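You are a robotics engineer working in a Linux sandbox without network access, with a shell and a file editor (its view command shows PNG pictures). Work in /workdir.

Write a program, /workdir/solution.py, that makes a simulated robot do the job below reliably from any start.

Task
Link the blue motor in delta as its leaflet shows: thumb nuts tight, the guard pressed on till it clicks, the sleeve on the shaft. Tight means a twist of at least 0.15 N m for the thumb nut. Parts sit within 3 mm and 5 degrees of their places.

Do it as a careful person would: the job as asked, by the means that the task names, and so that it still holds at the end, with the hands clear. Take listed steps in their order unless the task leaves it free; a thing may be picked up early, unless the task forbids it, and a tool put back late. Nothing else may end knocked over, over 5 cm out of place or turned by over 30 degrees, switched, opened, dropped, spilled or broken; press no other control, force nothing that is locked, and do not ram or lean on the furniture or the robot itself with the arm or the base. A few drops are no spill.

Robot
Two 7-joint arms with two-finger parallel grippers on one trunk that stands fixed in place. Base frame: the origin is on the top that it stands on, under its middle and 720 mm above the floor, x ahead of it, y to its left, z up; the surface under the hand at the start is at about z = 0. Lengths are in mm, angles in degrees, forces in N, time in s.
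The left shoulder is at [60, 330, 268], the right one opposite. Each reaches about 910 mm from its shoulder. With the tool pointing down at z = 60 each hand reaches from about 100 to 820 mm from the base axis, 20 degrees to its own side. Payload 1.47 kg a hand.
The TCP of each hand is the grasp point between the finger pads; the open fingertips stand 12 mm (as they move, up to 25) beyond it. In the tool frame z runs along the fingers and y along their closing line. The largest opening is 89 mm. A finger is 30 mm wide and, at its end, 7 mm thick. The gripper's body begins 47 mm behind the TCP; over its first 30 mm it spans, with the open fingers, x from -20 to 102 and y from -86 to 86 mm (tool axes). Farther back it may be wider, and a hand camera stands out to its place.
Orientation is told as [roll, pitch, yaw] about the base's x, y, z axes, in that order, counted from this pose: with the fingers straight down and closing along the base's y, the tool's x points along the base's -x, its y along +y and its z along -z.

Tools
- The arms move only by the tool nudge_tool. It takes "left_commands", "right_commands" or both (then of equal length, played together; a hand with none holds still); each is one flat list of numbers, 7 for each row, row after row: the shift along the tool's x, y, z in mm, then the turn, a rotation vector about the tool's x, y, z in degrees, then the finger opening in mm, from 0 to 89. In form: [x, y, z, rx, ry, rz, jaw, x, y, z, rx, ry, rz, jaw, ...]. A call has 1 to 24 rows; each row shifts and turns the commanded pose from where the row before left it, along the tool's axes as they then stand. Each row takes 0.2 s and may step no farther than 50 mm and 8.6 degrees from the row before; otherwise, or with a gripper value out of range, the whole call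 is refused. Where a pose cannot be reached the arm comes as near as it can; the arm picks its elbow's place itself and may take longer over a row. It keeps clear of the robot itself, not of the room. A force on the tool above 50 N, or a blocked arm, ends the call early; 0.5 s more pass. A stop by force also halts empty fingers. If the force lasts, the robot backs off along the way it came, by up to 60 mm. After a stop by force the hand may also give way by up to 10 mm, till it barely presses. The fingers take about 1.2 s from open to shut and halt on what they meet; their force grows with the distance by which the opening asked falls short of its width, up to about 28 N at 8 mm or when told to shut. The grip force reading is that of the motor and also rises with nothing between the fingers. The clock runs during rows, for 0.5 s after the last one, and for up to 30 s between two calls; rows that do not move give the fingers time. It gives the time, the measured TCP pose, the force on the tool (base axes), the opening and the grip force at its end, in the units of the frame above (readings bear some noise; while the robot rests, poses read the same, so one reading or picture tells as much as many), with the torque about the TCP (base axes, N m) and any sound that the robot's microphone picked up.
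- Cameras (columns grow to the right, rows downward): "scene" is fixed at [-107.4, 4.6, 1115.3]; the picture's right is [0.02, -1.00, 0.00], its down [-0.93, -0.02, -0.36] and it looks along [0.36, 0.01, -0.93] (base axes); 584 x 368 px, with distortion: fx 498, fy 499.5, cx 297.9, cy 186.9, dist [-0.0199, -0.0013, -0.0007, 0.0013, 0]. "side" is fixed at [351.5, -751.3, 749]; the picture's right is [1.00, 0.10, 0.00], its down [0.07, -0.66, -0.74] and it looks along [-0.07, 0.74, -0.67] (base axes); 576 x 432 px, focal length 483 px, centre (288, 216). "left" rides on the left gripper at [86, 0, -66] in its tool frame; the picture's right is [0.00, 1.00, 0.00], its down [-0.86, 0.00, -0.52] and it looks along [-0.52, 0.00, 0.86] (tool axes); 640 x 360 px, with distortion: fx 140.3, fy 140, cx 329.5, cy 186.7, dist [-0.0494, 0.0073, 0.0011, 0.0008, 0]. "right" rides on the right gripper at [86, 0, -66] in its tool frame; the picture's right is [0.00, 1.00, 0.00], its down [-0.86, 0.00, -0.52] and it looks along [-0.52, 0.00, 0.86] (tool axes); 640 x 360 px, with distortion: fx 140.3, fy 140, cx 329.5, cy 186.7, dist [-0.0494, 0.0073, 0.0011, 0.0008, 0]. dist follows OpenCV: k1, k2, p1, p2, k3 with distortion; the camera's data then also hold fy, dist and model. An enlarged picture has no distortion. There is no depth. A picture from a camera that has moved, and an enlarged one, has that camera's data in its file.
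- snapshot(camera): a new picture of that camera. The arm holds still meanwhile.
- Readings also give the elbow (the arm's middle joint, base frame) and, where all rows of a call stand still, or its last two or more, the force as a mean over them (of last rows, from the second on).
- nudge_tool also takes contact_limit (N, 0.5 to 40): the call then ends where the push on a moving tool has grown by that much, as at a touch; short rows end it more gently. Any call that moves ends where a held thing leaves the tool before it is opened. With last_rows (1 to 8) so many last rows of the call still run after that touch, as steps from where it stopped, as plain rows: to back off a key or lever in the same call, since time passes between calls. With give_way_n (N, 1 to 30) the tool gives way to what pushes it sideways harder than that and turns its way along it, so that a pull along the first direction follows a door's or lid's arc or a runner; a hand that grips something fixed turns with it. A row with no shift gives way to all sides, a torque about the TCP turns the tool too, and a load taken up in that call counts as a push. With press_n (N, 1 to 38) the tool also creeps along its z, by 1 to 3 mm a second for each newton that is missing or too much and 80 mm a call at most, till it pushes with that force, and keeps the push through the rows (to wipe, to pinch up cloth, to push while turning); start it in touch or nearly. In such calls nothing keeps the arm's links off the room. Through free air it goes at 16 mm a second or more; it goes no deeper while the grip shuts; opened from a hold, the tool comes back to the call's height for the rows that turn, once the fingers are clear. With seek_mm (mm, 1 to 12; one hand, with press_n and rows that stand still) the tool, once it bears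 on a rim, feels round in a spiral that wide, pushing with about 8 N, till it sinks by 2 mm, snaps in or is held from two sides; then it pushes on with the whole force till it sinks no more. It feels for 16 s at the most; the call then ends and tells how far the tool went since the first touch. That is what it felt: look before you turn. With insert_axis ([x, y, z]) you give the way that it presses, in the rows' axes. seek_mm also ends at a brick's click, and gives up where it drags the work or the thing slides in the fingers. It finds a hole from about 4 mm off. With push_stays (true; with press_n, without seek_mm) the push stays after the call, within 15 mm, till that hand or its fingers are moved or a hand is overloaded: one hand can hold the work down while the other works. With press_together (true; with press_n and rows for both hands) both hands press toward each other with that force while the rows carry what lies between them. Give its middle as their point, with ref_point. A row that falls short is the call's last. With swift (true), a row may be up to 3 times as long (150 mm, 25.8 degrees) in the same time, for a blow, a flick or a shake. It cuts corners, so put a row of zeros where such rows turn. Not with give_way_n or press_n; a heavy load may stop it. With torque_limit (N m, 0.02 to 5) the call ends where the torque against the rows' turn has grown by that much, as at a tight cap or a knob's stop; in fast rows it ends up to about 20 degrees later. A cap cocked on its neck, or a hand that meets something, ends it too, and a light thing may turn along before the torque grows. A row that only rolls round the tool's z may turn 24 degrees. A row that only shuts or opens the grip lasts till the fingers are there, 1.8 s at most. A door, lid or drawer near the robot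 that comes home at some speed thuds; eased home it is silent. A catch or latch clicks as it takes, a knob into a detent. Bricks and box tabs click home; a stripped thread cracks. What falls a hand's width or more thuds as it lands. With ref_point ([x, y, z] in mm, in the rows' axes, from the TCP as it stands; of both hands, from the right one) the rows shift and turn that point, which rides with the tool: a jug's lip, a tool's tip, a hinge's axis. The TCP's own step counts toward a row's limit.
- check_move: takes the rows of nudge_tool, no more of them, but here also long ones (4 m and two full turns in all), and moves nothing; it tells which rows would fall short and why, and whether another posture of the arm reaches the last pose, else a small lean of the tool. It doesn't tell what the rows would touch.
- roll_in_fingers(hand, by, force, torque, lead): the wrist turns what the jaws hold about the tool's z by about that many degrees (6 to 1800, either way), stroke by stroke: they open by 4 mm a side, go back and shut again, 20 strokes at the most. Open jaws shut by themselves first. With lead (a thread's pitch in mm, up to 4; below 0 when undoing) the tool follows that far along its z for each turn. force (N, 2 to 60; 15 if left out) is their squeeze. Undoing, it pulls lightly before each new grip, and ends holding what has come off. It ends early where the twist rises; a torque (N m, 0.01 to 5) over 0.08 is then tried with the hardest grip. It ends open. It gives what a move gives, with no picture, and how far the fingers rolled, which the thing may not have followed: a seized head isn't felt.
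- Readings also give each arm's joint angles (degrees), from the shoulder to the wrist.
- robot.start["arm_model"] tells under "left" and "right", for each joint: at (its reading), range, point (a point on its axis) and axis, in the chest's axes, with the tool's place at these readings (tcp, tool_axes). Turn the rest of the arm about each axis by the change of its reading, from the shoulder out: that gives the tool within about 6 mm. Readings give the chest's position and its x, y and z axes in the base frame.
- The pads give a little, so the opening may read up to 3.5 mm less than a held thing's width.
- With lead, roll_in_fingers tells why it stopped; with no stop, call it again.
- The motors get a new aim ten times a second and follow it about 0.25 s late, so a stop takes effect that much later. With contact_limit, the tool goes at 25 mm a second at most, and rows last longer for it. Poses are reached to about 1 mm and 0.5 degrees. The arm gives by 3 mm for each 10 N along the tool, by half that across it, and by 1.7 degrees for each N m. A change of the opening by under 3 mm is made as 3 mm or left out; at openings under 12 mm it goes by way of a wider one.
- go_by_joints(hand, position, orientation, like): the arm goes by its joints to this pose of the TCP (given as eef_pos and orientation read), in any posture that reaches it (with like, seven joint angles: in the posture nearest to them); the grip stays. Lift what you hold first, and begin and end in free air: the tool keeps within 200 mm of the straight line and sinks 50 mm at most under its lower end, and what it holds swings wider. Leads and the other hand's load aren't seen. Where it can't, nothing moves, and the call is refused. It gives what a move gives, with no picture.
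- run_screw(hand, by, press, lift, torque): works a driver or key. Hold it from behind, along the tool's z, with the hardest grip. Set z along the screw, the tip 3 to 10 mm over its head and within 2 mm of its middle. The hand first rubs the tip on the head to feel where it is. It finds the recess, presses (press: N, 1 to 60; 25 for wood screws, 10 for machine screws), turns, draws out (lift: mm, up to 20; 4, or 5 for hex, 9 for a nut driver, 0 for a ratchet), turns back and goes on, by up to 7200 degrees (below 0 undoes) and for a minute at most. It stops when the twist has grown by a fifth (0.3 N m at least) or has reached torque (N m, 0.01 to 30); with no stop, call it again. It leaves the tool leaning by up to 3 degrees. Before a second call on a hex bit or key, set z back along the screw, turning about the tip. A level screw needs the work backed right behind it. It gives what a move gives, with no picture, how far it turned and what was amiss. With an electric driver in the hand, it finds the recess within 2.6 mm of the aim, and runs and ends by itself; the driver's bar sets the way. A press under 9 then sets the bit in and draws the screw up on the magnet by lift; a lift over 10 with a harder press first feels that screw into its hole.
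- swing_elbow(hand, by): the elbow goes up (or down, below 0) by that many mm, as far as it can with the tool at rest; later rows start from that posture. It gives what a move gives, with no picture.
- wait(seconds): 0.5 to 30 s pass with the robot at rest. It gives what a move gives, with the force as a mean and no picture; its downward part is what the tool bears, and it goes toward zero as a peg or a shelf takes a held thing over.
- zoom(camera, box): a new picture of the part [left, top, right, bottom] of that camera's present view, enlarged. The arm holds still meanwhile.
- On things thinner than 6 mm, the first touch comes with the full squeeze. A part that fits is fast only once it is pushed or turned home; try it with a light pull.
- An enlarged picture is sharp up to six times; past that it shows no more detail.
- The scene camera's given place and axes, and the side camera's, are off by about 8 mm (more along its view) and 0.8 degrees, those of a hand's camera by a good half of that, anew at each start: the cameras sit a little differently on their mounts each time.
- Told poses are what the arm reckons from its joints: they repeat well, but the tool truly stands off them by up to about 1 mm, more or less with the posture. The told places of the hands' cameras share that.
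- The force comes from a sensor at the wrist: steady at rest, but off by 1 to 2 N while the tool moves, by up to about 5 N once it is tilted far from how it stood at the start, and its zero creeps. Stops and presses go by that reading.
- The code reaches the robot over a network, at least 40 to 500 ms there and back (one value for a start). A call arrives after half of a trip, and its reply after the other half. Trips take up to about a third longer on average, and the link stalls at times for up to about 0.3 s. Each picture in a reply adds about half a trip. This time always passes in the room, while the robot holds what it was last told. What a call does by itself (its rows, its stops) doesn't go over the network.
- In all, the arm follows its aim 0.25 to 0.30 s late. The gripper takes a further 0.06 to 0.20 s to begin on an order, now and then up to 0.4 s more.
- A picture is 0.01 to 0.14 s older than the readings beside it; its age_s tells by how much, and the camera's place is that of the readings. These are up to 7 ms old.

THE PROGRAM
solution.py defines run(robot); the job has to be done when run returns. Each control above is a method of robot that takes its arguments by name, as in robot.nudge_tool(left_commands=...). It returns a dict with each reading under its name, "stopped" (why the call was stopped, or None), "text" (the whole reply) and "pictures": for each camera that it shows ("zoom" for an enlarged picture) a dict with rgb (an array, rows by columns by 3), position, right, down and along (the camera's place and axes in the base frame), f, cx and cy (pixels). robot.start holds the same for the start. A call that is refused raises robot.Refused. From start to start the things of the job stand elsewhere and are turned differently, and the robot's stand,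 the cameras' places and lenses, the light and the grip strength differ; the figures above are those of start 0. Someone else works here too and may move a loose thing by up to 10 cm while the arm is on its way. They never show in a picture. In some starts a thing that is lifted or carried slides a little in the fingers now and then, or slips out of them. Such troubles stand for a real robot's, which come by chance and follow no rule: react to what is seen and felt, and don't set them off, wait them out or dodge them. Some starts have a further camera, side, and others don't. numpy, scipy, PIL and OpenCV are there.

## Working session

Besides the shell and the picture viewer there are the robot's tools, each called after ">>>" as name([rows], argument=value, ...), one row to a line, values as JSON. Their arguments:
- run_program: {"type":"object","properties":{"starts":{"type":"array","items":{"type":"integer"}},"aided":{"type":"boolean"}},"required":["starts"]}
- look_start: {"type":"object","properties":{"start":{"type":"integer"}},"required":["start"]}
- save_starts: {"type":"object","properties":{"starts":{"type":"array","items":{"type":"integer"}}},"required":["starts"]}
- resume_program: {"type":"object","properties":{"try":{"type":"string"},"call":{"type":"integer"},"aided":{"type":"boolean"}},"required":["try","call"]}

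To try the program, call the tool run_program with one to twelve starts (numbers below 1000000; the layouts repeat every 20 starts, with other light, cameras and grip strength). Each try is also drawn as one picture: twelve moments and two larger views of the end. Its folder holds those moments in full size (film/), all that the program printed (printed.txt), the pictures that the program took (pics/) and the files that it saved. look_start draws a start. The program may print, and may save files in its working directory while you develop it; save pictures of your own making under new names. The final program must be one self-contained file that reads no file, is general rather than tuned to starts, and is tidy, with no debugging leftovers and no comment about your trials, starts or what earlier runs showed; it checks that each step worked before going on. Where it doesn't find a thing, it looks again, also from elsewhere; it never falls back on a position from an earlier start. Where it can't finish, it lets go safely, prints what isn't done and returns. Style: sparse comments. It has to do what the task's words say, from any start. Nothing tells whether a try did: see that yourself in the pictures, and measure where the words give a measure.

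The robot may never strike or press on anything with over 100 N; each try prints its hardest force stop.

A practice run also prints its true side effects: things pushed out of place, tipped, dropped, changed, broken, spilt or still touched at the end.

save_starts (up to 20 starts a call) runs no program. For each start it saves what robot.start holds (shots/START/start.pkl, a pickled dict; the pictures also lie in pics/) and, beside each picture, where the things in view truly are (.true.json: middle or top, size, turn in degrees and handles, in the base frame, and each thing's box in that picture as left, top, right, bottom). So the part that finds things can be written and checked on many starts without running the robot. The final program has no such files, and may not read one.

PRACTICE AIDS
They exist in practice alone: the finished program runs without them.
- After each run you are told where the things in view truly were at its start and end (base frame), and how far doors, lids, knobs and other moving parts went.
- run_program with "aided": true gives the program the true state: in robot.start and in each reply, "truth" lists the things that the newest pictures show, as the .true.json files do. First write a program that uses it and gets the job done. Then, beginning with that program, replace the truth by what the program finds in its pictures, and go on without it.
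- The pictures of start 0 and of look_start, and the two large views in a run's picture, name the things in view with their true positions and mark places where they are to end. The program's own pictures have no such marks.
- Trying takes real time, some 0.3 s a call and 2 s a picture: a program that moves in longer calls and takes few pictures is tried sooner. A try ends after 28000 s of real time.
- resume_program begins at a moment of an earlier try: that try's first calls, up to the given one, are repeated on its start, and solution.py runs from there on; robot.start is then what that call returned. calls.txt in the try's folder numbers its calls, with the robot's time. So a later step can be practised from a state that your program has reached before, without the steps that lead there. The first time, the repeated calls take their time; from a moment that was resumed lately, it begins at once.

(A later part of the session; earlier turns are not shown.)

```bash
cd /workdir; cat src/g_job.py
```

```text
# ---------------------------------------------------------------- the job

STEPS = [(f'link {number + 1}', 'link', shift(0, y, 0)) for number, y in enumerate((-40, 0, 40))] \
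    + [(f'thumb nut {number + 1}', 'nut', shift(x, y, 1.6)) for number, (x, y) in enumerate(STUDS)] \
    + [('guard', 'guard', shift(z=-5.8)), ('shaft sleeve', 'sleeve', SHAFT_TIP @ shift(z=-28.3))]
# How far from its seat a part is lined up, and how far from it it goes by a push alone.
OFFER = {'link': 19, 'nut': 17, 'guard': 42, 'sleeve': 38}
PUSHED = {'link': 0, 'nut': 6.2, 'guard': 0, 'sleeve': 0}
# How far short of that a link or nut may stop and count as being on its studs.
SLACK = 2.6
STROKE = 144
TIGHT = 0.25


class Job(Bench):
    def __init__(self, robot):
        super().__init__(robot)
        self.steps = list(STEPS)

    def work(self):
        self.get_ready()
        self.search(collections.Counter(kind for _, kind, _ in STEPS), LOOKOUTS[2:6])
        while self.steps:
            name, kind, seat = self.steps[0]
            if not any(self.attempt(kind, seat) for _ in range(20)):
                raise Unfinished(f'the {name} could not be fitted')
            self.assembly += [solid.moved(seat) for solid in MODELS[kind]]
            self.steps.pop(0)
            self.wanted, self.least_merit = {kind for _, kind, _ in self.steps}, SURE

    def attempt(self, kind, seat):
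        """One go at fetching such a part and fitting it, or at laying it out better."""
        if not self.search({kind: 1}, LOOKOUTS):
            if self.least_merit == LIKELY:
                raise Unfinished(f'no further {kind} can be found and taken up')
            self.least_merit = LIKELY
            self.parts = [part for part in self.parts if part.kind != kind]
            self.look_over_plate(self.arms)
            return False
        parts = sorted((part for part in self.parts if part.kind == kind and part.failures < 4),
                       key=lambda part: (part.failures, part.tilt > 5))
        parts = [part for part in parts if part.centre[2] > 150] or parts
        if kind == 'guard' and parts[0].centre[2] < 150:
            self.look_at_plate(self.nearest_arms(parts[0].centre))
        arm = self.fetch(parts, seat)
        if arm is None:
            return False
        return self.install(arm, seat) or kind == 'nut' and self.tighten_left_nut(seat)

    def install(self, arm, seat):
        for tries in range(3):
            tool = self.line_up(arm, seat)
            if tool is None:
                break
            if self.insert(arm, tool, seat, tries):
                return self.finish_part(arm, seat)
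        if arm.opening < 9:
            self.look_for_dropped(arm)
        else:
            self.put_down(arm, seat)
        return False

    def fetch(self, parts, seat):
        """Takes up the handiest of the parts; returns the arm that holds it, or None."""
        seen_by = seen_from = None
        for rounds in range(4):
            grasp = self.approach(parts, seat)
            if grasp is None:
                self.look_again(parts[0])
                return None
            if seen_by is grasp.arm and (gap(seen_from, grasp.hover) < 15 or rounds == 3):
                return grasp.arm if self.pick(grasp) else None
            if not self.recheck(grasp.arm, grasp.part):
                return None
            seen_by, seen_from, parts = grasp.arm, grasp.hover, [grasp.part]
        return None

    def approach(self, parts, seat):
        """Brings a hand over the best grasp that its arm can reach and leave again."""
        refused = []
        for _, grasp in itertools.islice(grasps(self.arms, parts, self.motor @ seat, self.room), 900):
            if any(other.arm is grasp.arm and other.part is grasp.part
                   and norm(rotvec(inv(other.tool) @ grasp.tool)) < 11 for other in refused):
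                continue
            grasp.arm.jaw = grasp.hold.opening
            out = shift(z=max(0, 225 - grasp.hover[2, 3])) @ grasp.hover
            if self.go(grasp.arm, grasp.hover, [grasp.tool, grasp.hover, out]):
                return grasp
            refused.append(grasp)
            if len(refused) > 40:
                break
        return None

    def pick(self, grasp):
        arm, part = grasp.arm, grasp.part
        near = frame(14 * unit((grasp.hover - grasp.tool)[:3, 3])) @ grasp.tool
        if arm.touch(near, step=10) and (arm.touch(grasp.tool) or gap(arm.pose, grasp.tool) < 2):
            arm.ease()
            taken = Grasp(arm, part, grasp.hold, arm.pose)
            arm.grip(0)
            if arm.holds(grasp.hold.width) and (part.centre[2] < 150
                                                or arm.pulls_free(shift(z=14) @ arm.aim)):
                self.parts.remove(part)
                arm.grasp = taken
                arm.leave(shift(z=5) @ arm.aim, grasp.hover)
                if self.sight_held(arm):
                    return True
                self.look_for_dropped(arm)
                return False
            arm.grip(grasp.hold.opening)
        arm.leave(grasp.hover)
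        part.failures += 1
        part.missed.append(grasp.tool)
        return False

    def look_for_dropped(self, arm):
        arm.grasp, arm.jaw = None, 60
        place = arm.pose[:3, 3] * (1, 1, 0) + 20 * Z
        arm.leave(shift(z=max(20, 230 - arm.aim[2, 3])) @ arm.aim)
        self.notice(arm.zoom(place, 400), place, 220)
        if norm((place - self.motor[:3, 3])[:2]) < 200:
            self.look_over_plate([arm] + self.arms)

    def put_down(self, arm, seat):
        """Lays the held part on a free spot, turned so that it is easier to fit from there."""
        grasp, room = arm.grasp, self.room()
        ways = releases(grasp)[:2] or [(0, frame(-grasp.part.pose[:3, 3] * (1, 1, 0)) @ grasp.tool)]
        options = []
        for spot, (cost, low), yaw in itertools.product(self.free_spots(arm), ways,
                                                        range(0, 360, 45)):
            over = middle(grasp.kind, low @ grasp.held) * (1, 1, 0)
            tool = frame(spot) @ turn(Z, yaw) @ frame(-over) @ low
            way = [shift(z=1) @ tool, frame(60 * unit(Z - tool[:3, 2])) @ tool]
            cost += room.strain(arm, tool) + room.passage(way, grasp.hold.opening)
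            if cost < np.inf:
                options.append((cost, tool, way[1], Part(grasp.kind, resting(
                    grasp.kind, tool @ grasp.held, spot[2]))))
        options = sorted(options, key=lambda option: option[0])[:12]
        options.sort(key=lambda option: option[0] + next(
            grasps(self.arms, [option[3]], self.motor @ seat, self.room), [20])[0])
        for _, tool, hover, part in options:
            if self.go(arm, hover, [tool]):
                arm.touch(shift(z=10) @ tool, step=10)
                arm.touch(shift(z=-0.5) @ tool, 4, 2)
                arm.ease()
                arm.grip(grasp.hold.opening)
                arm.grasp = None
                arm.leave(hover)
                self.parts.append(part)
                return
            if arm.opening < 9:
                return self.look_for_dropped(arm)
        raise Unfinished(f'there is no place to put the {grasp.kind} down')

    def free_spots(self, arm):
        """A few roomy places within easy reach, on the board or the bench beside it."""
        points = apply(self.motor, lattice(range(-90, 261, 25), range(-345, 331, 25), [BOARD + 15]))
        spare = Room(self.fixtures() + self.loose()).clearance(points, 120)
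        reach = norm((points - arm.shoulder)[:, :2], axis=1)
        worth = np.minimum(spare, 100 + spare / 6) - np.maximum(0, np.abs(reach - 420) - 100) / 2 \
            - norm(points - arm.pose[:3, 3], axis=1) / 25
        found = []
        for point in points[np.argsort(-worth)]:
            floors = self.floors(point)
            if len(floors) == 1 and all(norm((point - other)[:2]) > 120 for other in found):
                found.append(np.array([*point[:2], floors[0]]))
                if len(found) == 3:
                    break
        return found

    def line_up(self, arm, seat):
        """Holds the part before its seat, by sight; returns the tool pose that seats it."""
        kind, tool = arm.grasp.kind, None
        for _ in range(4):
            before, place = tool, self.motor @ seat
            ways = seatings(arm.grasp, place @ shift(z=PUSHED[kind]), self.room())
            if before is not None:
                ways.sort(key=lambda way: norm(rotvec(inv(before) @ way[1])) // 8)
            for _, tool in ways[:4]:
                offer = frame((OFFER[kind] - PUSHED[kind]) * place[:3, 2]) @ tool
                if self.go(arm, offer, [tool]):
                    break
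                if arm.opening < 9:
                    return None
            else:
                return None
            if before is not None and gap(before, tool) < 2:
                return tool
            if not self.sight_held(arm):
                return None
            if kind == 'sleeve':
                self.sight_shaft(arm)
            elif kind != 'guard':
                self.sight_motor(arm)
        return None

    def sight_shaft(self, arm):
        tip = self.motor @ SHAFT_TIP
        view = arm.zoom(tip[:3, 3], 90)
        pose, share = track(SHAFT, tip, view, 4, (3, 0, 0, 0, 0, 0),
                            scene=[(SLEEVE, arm.pose @ arm.grasp.held)])
        if share > 0.5 and gap(pose, tip) < 5:
            self.motor = frame((pose - tip)[:3, 3]) @ self.motor

    def insert(self, arm, tool, seat, tries):
        """Pushes the lined-up part home, feeling for the way in if it catches."""
        kind, out, offer = arm.grasp.kind, (self.motor @ seat)[:3, 2], arm.aim

        def short():
            return (arm.pose - tool)[:3, 3] @ out

        arm.touch(frame(-2 * out) @ tool, 5, 2.5)
        if kind == 'guard':
            home = short() < 9 and self.snap_on(arm, -out, tries)
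        elif kind == 'sleeve':
            home = self.slide_on(arm, -out, short)
        else:
            if short() > SLACK and arm.opening > 9:
                arm.press(-out, 8, seek_mm=4)
            aside = norm((arm.pose - tool)[:3, 3] - short() * out)
            home = -3.5 < short() < SLACK and aside < 5
        if home and arm.opening > 9:
            return True
        if not arm.pulls_free(frame(max(0, (offer - arm.pose)[:3, 3] @ out) * out) @ arm.pose):
            return True
        arm.leave(offer)
        return False

    def snap_on(self, arm, way, tries):
        for seek in ({}, {'seek_mm': 3})[bool(tries):]:
            arm.press(way, 38, 3, **seek)
            if any(sound in arm.heard for sound in ('snap', 'click')):
                return True
        return False

    def slide_on(self, arm, way, short):
        """Feels for the shaft if the sleeve is caught on its end, and rocks it where it wedges."""
        if short() > 22 and arm.opening > 9:
            arm.press(way, 8, seek_mm=4)
        for _ in range(3):
            if 4 < short() < 26 and arm.opening > 9:
                arm.press(way, 8, 4, ROCK, apply(arm.grasp.held, 12 * Z))
        return -4 < short() < 6

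    def finish_part(self, arm, seat):
        """Lets go of the seated part, tightens it if it is a nut, and checks how it sits."""
        grasp, place = arm.grasp, self.motor @ seat
        centred = norm(grasp.held[:2, 3]) < 2 and angle(grasp.held[:3, 2], -Z) < 3
        turned = self.stroke(arm, 0) if grasp.kind == 'nut' and centred else 0
        arm.ease()
        arm.grip(round(grasp.hold.width + 6.5))
        arm.grasp, done = None, True
        if grasp.kind == 'sleeve':
            return self.push_home(arm, seat)
        if grasp.kind == 'nut':
            axis = (place[:3, 3] + (arm.pose @ grasp.held)[:3, 3]) / 2
            done = self.tighten(arm, np.array([*axis[:2], place[2, 3] + 40]), turned)
        arm.leave(shift(z=25) @ arm.aim)
        arm.jaw = 45
        arm.move(shift(z=25) @ arm.aim)
        if grasp.kind == 'link':
            done = self.link_lies_at(place, arm)
        if not done:
            self.look_over_plate([arm] + self.arms)
        return done

    def link_lies_at(self, place, arm):
        view, scene = arm.zoom(middle('link', place), 90), [(self.assembly, self.motor)]
        pose, seated = track(LINK, place, view, 5, (2, 2, 0.5, 0, 0, 1), scene=scene)
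        _, loose = track(LINK, place, view, 12, scene=scene)
        return gap(pose, place) < 5.5 and seated > max(0.5, loose - 0.15)

    def lay_on(self, arm, point, way, back):
        """Sets the shut fingertips against what lies near the point; returns their tool pose there."""
        arm.jaw = 0
        for lean in (15, 5, 25):
            tool = pusher(point, way, lean)
            if self.travel(arm, frame(-back * way) @ tool, [tool]):
                arm.touch(frame(25 * way) @ tool, 3.5)
                if arm.stopped:
                    return tool
                break
        raise Unfinished('the motor could not be held')

    def push_home(self, arm, seat):
        """Pushes on the sleeve's end while the other hand backs the motor and keeps its place."""
        helper, way = self.arms[0], self.motor[:3, 1]
        arm.leave(shift(z=50) @ arm.aim)
        rear = self.lay_on(helper, apply(self.motor, MOTOR_REAR), -way, 25)
        end = self.lay_on(arm, apply(self.motor @ seat, (0, 0, 32.7)), way, 36)
        for _ in range(3):
            arm.press(way, 38, 4)
            helper.read(arm.reply)
            yielded = (helper.pose - rear)[:3, 3] @ way
            short = (end - arm.pose)[:3, 3] @ way + yielded
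            if short < 2:
                break
        arm.leave(frame(-20 * way) @ arm.pose)
        helper.read(arm.reply)
        helper.move(frame(way * min(0, (rear - helper.pose)[:3, 3] @ way)) @ helper.aim, step=1)
        helper.leave(frame(20 * way) @ helper.pose)
        place = self.motor @ seat
        arm.jaw = 60
        arm.move(shift(z=45) @ arm.aim, frame(30 * way + 45 * Z) @ arm.aim)
        pose, share = track(SLEEVE, place, arm.zoom(middle('sleeve', place), 90), 8)
        if share < 0.5:
            self.look_for_dropped(arm)
        elif short > 3:
            raise Unfinished('the sleeve does not go home')
        return share > 0.5

    def stroke(self, arm, turned):
        """Turns the gripped nut as far as the wrist goes or till it bites; returns how far."""
        before, degrees = arm.wound, max(24, arm.wound + STROKE)
        sink = degrees / 360 + (0.8 if turned < 400 else 0)
        arm.roll(degrees, 24 if turned < 1650 else 12, sink, torque_limit=0.15)
        return before - arm.wound

    def tighten(self, arm, station, turned):
        """Screws the nut under that point down, regripping, till the twist is high enough."""
        def upright(rise=0):
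            return pointing_down(station + rise * Z, bearing(arm.aim))

        if angle(arm.aim[:3, 2], -Z) > 5 or gap(arm.aim, upright()) > 6:
            arm.leave(frame(35 * unit(Z - arm.aim[:3, 2])) @ arm.aim)
            if not (self.go(arm, upright(30)) and arm.touch(upright())):
                return False
        for _ in range(16):
            arm.move(upright())
            arm.roll(arm.wound - STROKE)
            arm.move(upright())
            idle = arm.twist
            arm.grip(0)
            if not arm.holds(20.5):
                break
            turned += self.stroke(arm, turned)
            station[:2] += 0.7 * (arm.pose[:2, 3] - station[:2])
            peak = abs(arm.twist - idle)
            for _ in range(8 if arm.stopped or peak > 0.08 else 0):
                if peak > TIGHT or arm.wound < -STROKE - 18:
                    break
                arm.roll(6)
                peak = max(peak, abs(arm.twist - idle))
            arm.grip(27)
            if peak > np.interp(turned, (2000, 3000), (TIGHT, 0.175)):
                return True
        arm.grip(27)
        return False

    def tighten_left_nut(self, seat):
        """Tightens a nut that has stayed on the stud; false if there is none."""
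        arm = self.look_at_plate(self.nearest_arms(self.motor[:3, 3]))
        place, scene = self.motor @ seat, [(self.assembly, self.motor)]
        view = arm.zoom(middle('nut', place), 90)
        pose, _ = track(NUT, place @ shift(z=5), view, 4, (1, 1, 4, 0, 0, 0), scene=scene)
        if merit('nut', pose, view, scene) < LIKELY:
            return False
        self.parts = [part for part in self.parts if gap(part.pose, pose) > 14]
        arm.jaw = 29
        done = self.tighten(arm, np.array([*pose[:2, 3], place[2, 3] + 40]), 0)
        arm.leave(shift(z=40) @ arm.aim)
        if not done:
            self.parts.append(Part('nut', pose))
        return done

    def stand_clear(self):
        for arm in self.arms:
            if arm.grasp and arm.opening > 9:
                self.put_down(arm, np.eye(4))
        for arm in sorted(self.arms, key=lambda arm: arm.parked):
            if not arm.parked:
                self.park(arm)


def run(robot):
    job = Job(robot)
    for task in (job.work, job.stand_clear):
        try:
            task()
        except (Unfinished, robot.Refused) as reason:
            print(f'Stopped: {reason}')
    if job.steps:
        print('Not done: ' + ', '.join(name for name, _, _ in job.steps))
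    else:
        print('Done: the motor is linked in delta, with guard and sleeve on.')
```

```bash
cd /workdir; cat src/f_bench.py
```

```text
# ---------------------------------------------------------------- moving and looking

class Unfinished(Exception):
    pass


# Looks at the plate that calibrate a hand's camera: bearing, pitch, roll and distance.
CALIBRATION = ((110, 0, 0, 120), (50, 25, 0, 90), (0, -20, 0, 85), (-50, 0, 20, 85),
               (-110, 0, 0, 70))
# Places to look down from, in the motor's frame; the first six cover the board.
LOOKOUTS = [(0, 320), (0, -320), (-135, 90), (135, 90), (-135, -130), (135, -130)] \
    + list(itertools.product((-200, 40, 250), (-540, -330, 330, 540))) + [(-250, 60)]

# The merit at which a fitted shape counts as a part, at first and when none is left.
SURE, LIKELY = 0.6, 0.47


class Bench:
    """What is known of the things on the bench, and the arms' moves and looks among them."""

    def __init__(self, robot):
        self.robot = robot
        self.arms = [Arm(robot, 'left'), Arm(robot, 'right')]
        self.parts, self.assembly, self.overviews = [], list(PLATE), []
        self.wanted, self.least_merit = set(MODELS), SURE
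        self.set_motor((300, 0, PLATE_Z))

    def set_motor(self, position):
        self.motor = frame(position)
        self.leaflet = (ANY_STAND, self.motor @ shift(172, 0, TABLE), 4)

    def fixtures(self):
        return [(BASES, np.eye(4), 22), (MAST, np.eye(4), 3), (MOTOR + WALL, self.motor, 0),
                self.leaflet]

    def loose(self, but=None):
        return [(part.model, part.pose, 1) for part in self.parts if part is not but]

    def room(self, but=None):
        cradle = 4.2 if but and but.kind == 'sleeve' else 0
        return Room(self.fixtures() + self.loose(but)
                    + [(self.assembly, self.motor, 0), (GROUND, self.motor, cradle)])

    def go(self, arm, goal, then=()):
        """Takes the tool there by the lowest clear way; false if it did not arrive."""
        for other in self.arms:
            if other is not arm and not other.parked:
                self.park(other)
        return self.travel(arm, goal, then)

    def travel(self, arm, goal, then=()):
        """Goes there in a posture from which the poses that follow can be reached as well."""
        near = gap(arm.aim, goal) < 12 and norm(rotvec(inv(arm.aim) @ goal)) < 10
        if near and arm.reaches([goal, *then]):
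            return arm.move(goal)
        lowest = [*then, goal][0]
        if 'no clear posture' in arm.objection([lowest]):
            return False
        room, opening = self.room(), round(max(arm.opening, arm.jaw))
        points = np.r_[hand_points(opening), finger_points(opening)]
        if arm.grasp:
            points = np.r_[points, apply(arm.grasp.held, corners(arm.grasp.kind))]
        for posture in arm.chain.postures(lowest)[:2]:
            for start, end, postures in arm.routes(arm.chain.follow(posture, lowest, goal), goal):
                way = [arm.chain.place(joints)[0] for first, last in zip(postures, postures[1:])
                       for joints in stages(first, last, 4)]
                spare = room.clearance(np.array([apply(pose, points) for pose in way]), 40).min(1)
                needed = 25 if start[2, 3] < TRAVEL_Z - 1 else min(25, spare[0] - 3, spare[-1] - 3)
                if spare.min() < needed or not arm.reaches([start]):
                    continue
                arm.parked = False
                arrived = arm.move(start) and arm.go_by_joints(postures, end)
                if arm.stopped:
                    return False
                if arrived and arm.reaches([goal, *then]):
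                    return self.come_down(arm, goal, room, points)
                break
        return False

    def come_down(self, arm, goal, room, points):
        """Lowers the tool to the goal, feeling its way where something is near."""
        way = [shift(z=rise) @ goal for rise in np.linspace(gap(arm.aim, goal), 0, 25)]
        near = room.clearance(np.array([apply(pose, points) for pose in way])).min(1) < 16
        if not near.any():
            return arm.move(goal)
        above = way[max(0, near.argmax() - 1)]
        if not arm.move(above):
            return False
        if arm.move(goal, contact_limit=8):
            return True
        arm.leave(above)
        return False

    def park(self, arm):
        rest = pointing_down((150, 600 * arm.side, TRAVEL_Z + 10), 20 * arm.side)
        if not self.travel(arm, rest):
            self.travel(arm, pointing_down((330, 330 * arm.side, TRAVEL_Z), 0))
            self.travel(arm, rest)
        arm.parked = True

    def nearest_arms(self, point):
        return sorted(self.arms, key=lambda arm: abs(norm((point - arm.shoulder)[:2]) - 380))

    def get_ready(self):
        """Finds the motor, calibrates both cameras on its plate and surveys the board."""
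        place = find_plate([View(picture) for picture in self.robot.start['pictures'].values()])
        for arm in self.arms:
            arm.move(frame((*arm.aim[:2, 3], TRAVEL_Z + 10), arm.aim[:3, :3]))
        for arm, lookout in zip(self.arms, LOOKOUTS):
            for attempt in range(4):
                if place is not None and self.calibrate(arm, place):
                    break
                place = self.seek_motor(attempt)
            else:
                raise Unfinished('the motor was not found')
            place = self.motor[:3, 3]
            self.look_from(lookout, [arm])

    def seek_motor(self, attempt):
        arm = self.arms[attempt % 2]
        self.set_motor((350, 0, PLATE_Z))
        self.go(arm, pointing_down((250, (100 + 60 * attempt) * arm.side, 300), 90 * arm.side))
        views = [View(self.robot.snapshot(camera=arm.name)['pictures'][arm.name])]
        self.park(arm)
        return find_plate(views + [View(self.robot.snapshot(camera='scene')['pictures']['scene'])])

    def calibrate(self, arm, place):
        if not self.overviews:
            self.set_motor(place)
        views, out = [], heading(place - arm.shoulder)
        for yaw, pitch, roll, distance in CALIBRATION[::arm.side]:
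            if self.go(arm, pointing_down(place, out - yaw) @ turn(Y, pitch) @ turn(X, roll)
                       @ shift(-25, 0, -distance)):
                views.append(arm.zoom(place, 1.1 * (distance + 90)))
        plate, sightings = frame(place), []
        for radius in (30, 8):
            found = [(view, *track(PLATE, plate, view, radius)) for view in views]
            sightings = [(view, pose) for view, pose, share in found if share > 0.6]
            if len(sightings) < 2:
                return False
            arm.mount, plate = adjust_mount(sightings)
        if len(sightings) < 3:
            return False
        self.motor = plate
        face = apply(plate, [lattice((-8, 0, 8), range(-50, 51, 5), [0])])
        cream = np.median([view.sample(view.project(face)) for view, _ in sightings], (0, 1, 2))
        tint = arm.white * cream / (1, 0.9, 0.76)
        arm.white = np.float32(tint / tint.mean())
        return True

    def find_leaflet(self):
        scene = [(MOTOR, self.motor)]
        poses = [fit(LEAFLET, self.motor @ shift(172, y, TABLE), self.overviews,
                     (4, 30, 0, 0, 0, 1), (20, 14, 10, 6, 4, 2, 2), scene=scene)
                 for y in range(-200, 201, 25)]
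        scores = [np.mean([relief(LEAFLET, pose, view, scene) for view in self.overviews])
                  for pose in poses]
        if max(scores) > 0.5:
            self.leaflet = (STAND, poses[np.argmax(scores)], 2)

    def look_from(self, lookout, arms=None):
        point = apply(self.motor, (*lookout, BOARD + 10))
        x, y = np.clip(point[0], 170, self.motor[0, 3] + 170), np.clip(point[1], -640, 640)
        for arm in arms or self.nearest_arms(point):
            arm.jaw = 89
            tool = pointing_down((x, y - 86 * arm.side, TRAVEL_Z + 5), 90 * arm.side)
            tool[0, 3] += 130 * (norm((tool[:3, 3] - arm.shoulder)[:2]) < 200)
            if self.go(arm, tool):
                centre = point - 60 * arm.side * Y
                view = arm.zoom(centre, 440)
                if len(self.overviews) < 2:
                    self.overviews.append(view)
                    self.find_leaflet()
                self.notice(view, centre, 300)
                return

    def search(self, wanted, lookouts):
        """Looks from place to place till the wanted numbers of parts are known."""
        for lookout in [*lookouts, None]:
            if all(sum(part.kind == kind and part.failures < 4 for part in self.parts) >= count
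                   for kind, count in wanted.items()):
                return True
            if lookout is not None:
                self.look_from(lookout)
        return False

    def notice(self, view, centre, radius):
        """Takes a closer look at each unexplained spot of the view and notes what it is."""
        fixed, looks = [(solids, pose) for solids, pose, _ in self.fixtures()], 0
        for name, point in spots(view, centre, radius):
            under = view.at_height(view.project(point), point[2] - 12)
            known = [(solids, pose) for solids, pose, _ in self.loose()]
            known.append(([solid for solid in self.assembly[len(PLATE):]
                           if name != 'dark' or solid.tone == 'black'], self.motor))
            kinds = [kind for kind in SPOTS[name][-1] if kind in self.wanted]
            if not kinds or looks > 20 or self.shaded(point) \
                    or blocked(point[None], view, fixed)[0] or blocked(under[None], view, known)[0]:
                continue
            close, looks = view.arm.zoom(point, 150), looks + 1
            found = [(kind, *self.examine(kind, close, point)) for kind in kinds]
            kind, pose, worth = max(found, key=lambda entry: entry[2])
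            part = Part(kind, pose)
            if worth > self.least_merit and not self.shaded(part.centre) \
                    and all(norm(part.centre - other.centre) > 14 for other in self.parts):
                self.parts.append(part)

    def shaded(self, point):
        """Whether the point lies under the motor, where shadows look like nuts."""
        x, y, z = apply(inv(self.motor), point)
        return abs(x) < 72 and -105 < y < 122 and z < -30

    def floors(self, point):
        """The heights on which a part near that point may lie."""
        local = apply(inv(self.motor), point)
        edge = min(local[0] + 125, 135 - local[0], local[1] + 380, 360 - local[1])
        if local[2] > -30:
            heights = [0, 11]
        else:
            heights = [BOARD] * bool(edge > -30) + [TABLE] * bool(edge < 30)
        return self.motor[2, 3] + np.array(heights)

    def examine(self, kind, view, point, guess=None):
        """The pose and merit of such a part near that point."""
        scene, floors = [(MOTOR, self.motor), (self.assembly, self.motor)], self.floors(point)
        found = [identify(kind, view, view.project(point), floor, scene) for floor in floors]
        if guess is not None:
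            pose, share = track(MODELS[kind], guess, view, 10, scene=scene)
            found.append((pose, max(merit(kind, pose, view, scene), share - 0.15) - 0.05))
        if point[2] < 100:
            found = [self.set_down(kind, *pair, view, floors) for pair in found]
        return max(found, key=lambda pair: pair[1])

    def set_down(self, kind, pose, worth, view, floors):
        """Slides a pose along the line of sight onto a floor; one that can't be loses merit."""
        level = resting(kind, pose, 0)
        if norm(rotvec(inv(level) @ pose)) < 5:
            pose = frame(middle(kind, pose) - middle(kind, level)) @ level
        gaps = floors - apply(pose, corners(kind))[:, 2].min()
        rise, ray = gaps[np.abs(gaps).argmin()], middle(kind, pose) - view.pose[:3, 3]
        if abs(rise) < 4.7:
            pose = frame(ray * rise / ray[2]) @ pose
        points = apply(inv(self.motor) @ pose, corners(kind))
        if points[:, 2].min() > BOARD - 4:
            error = GROUND[0].distance(np.array([*points.mean(0)[:2], TABLE]))
        else:
            error = -GROUND[0].distance(points).min()
        return pose, worth - np.clip((error - 3) / 40, 0, 0.1)

    def recheck(self, arm, part):
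        """Measures the part from close by; if it has gone, looks round and returns false."""
        heart = apply(part.pose, part.model[0].points.mean(0))
        view = arm.zoom(part.centre, 210 if part.kind == 'guard' else 90)
        pose, worth = self.examine(part.kind, view, heart, part.pose)
        if worth > self.least_merit:
            part.put(pose)
            return True
        self.look_again(part)
        return False

    def look_again(self, part):
        """Forgets the part and looks round where it was."""
        self.parts.remove(part)
        if part.centre[2] > 100:
            self.look_over_plate(self.nearest_arms(part.centre))
        else:
            self.look_from(apply(inv(self.motor), part.centre)[:2])
        for other in self.parts:
            if norm(other.centre - part.centre) < 14:
                other.failures, other.missed = part.failures + 1, part.missed

    def sight_motor(self, arm):
        """Measures the plate anew, which has some play; false if it does not show."""
        scene = [(arm.grasp.part.model, arm.pose @ arm.grasp.held)] if arm.grasp else []
        view = arm.zoom(self.motor[:3, 3], 165)
        for radius in (5, 25):
            pose, share = track(self.assembly, self.motor, view, radius, (9, 9, 2, 0, 0, 4),
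                                scene=scene)
            if share > 0.55:
                self.motor = pose
                return True
        return False

    def look_at_plate(self, arms):
        for arm in arms:
            place = apply(self.motor, (0, 0, 95))
            for yaw in (0, 60, -60):
                tool = pointing_down(place, heading(place - arm.shoulder) + yaw) @ shift(-30)
                if self.go(arm, tool) and self.sight_motor(arm):
                    return arm
        raise Unfinished('the terminal plate does not show')

    def look_over_plate(self, arms):
        if 'guard' in self.wanted:
            arm = self.look_at_plate(arms)
            top = apply(self.motor, (0, 0, 12))
            self.notice(arm.zoom(top, 200), top, 75)

    def sight_held(self, arm):
        """Measures how the part lies in the fingers; false if they no longer hold it."""
        grasp = arm.grasp
        if arm.opening < 9:
            return False
        view = arm.zoom(middle(grasp.kind, arm.pose @ grasp.held),
                        210 if grasp.kind == 'guard' else 75)
        model, axes = grasp.part.model, arm.pose[:3, :3]
        grip = apply(grasp.held, grasp.hold.patch.mean(0))
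        leeway = (1.5, 0.3, 2, 1, 6, 8 if grasp.kind == 'guard' or not grasp.hold.seats else 1)
        guesses = [grasp.held] + [frame(grip) @ turn(Y, pitch) @ frame(-grip) @ grasp.held
                                  for pitch in (-12, 12, -28, 28)] + [grasp.found]
        best, held = 0.5, grasp.held
        for guess in guesses:
            pose, share = track(model, arm.pose @ guess, view, 9, leeway, axes)
            if share > best:
                best, held = share + 0.03, inv(arm.pose) @ pose
            if best > 0.83:
                break
        # The fingers hide a sleeve's sides, so only a clear slip counts.
        if grasp.kind != 'sleeve' or gap(held, grasp.held) > 3.2 \
                or angle(held[:3, 2], grasp.held[:3, 2]) > 7:
            grasp.held = held
        return True
```

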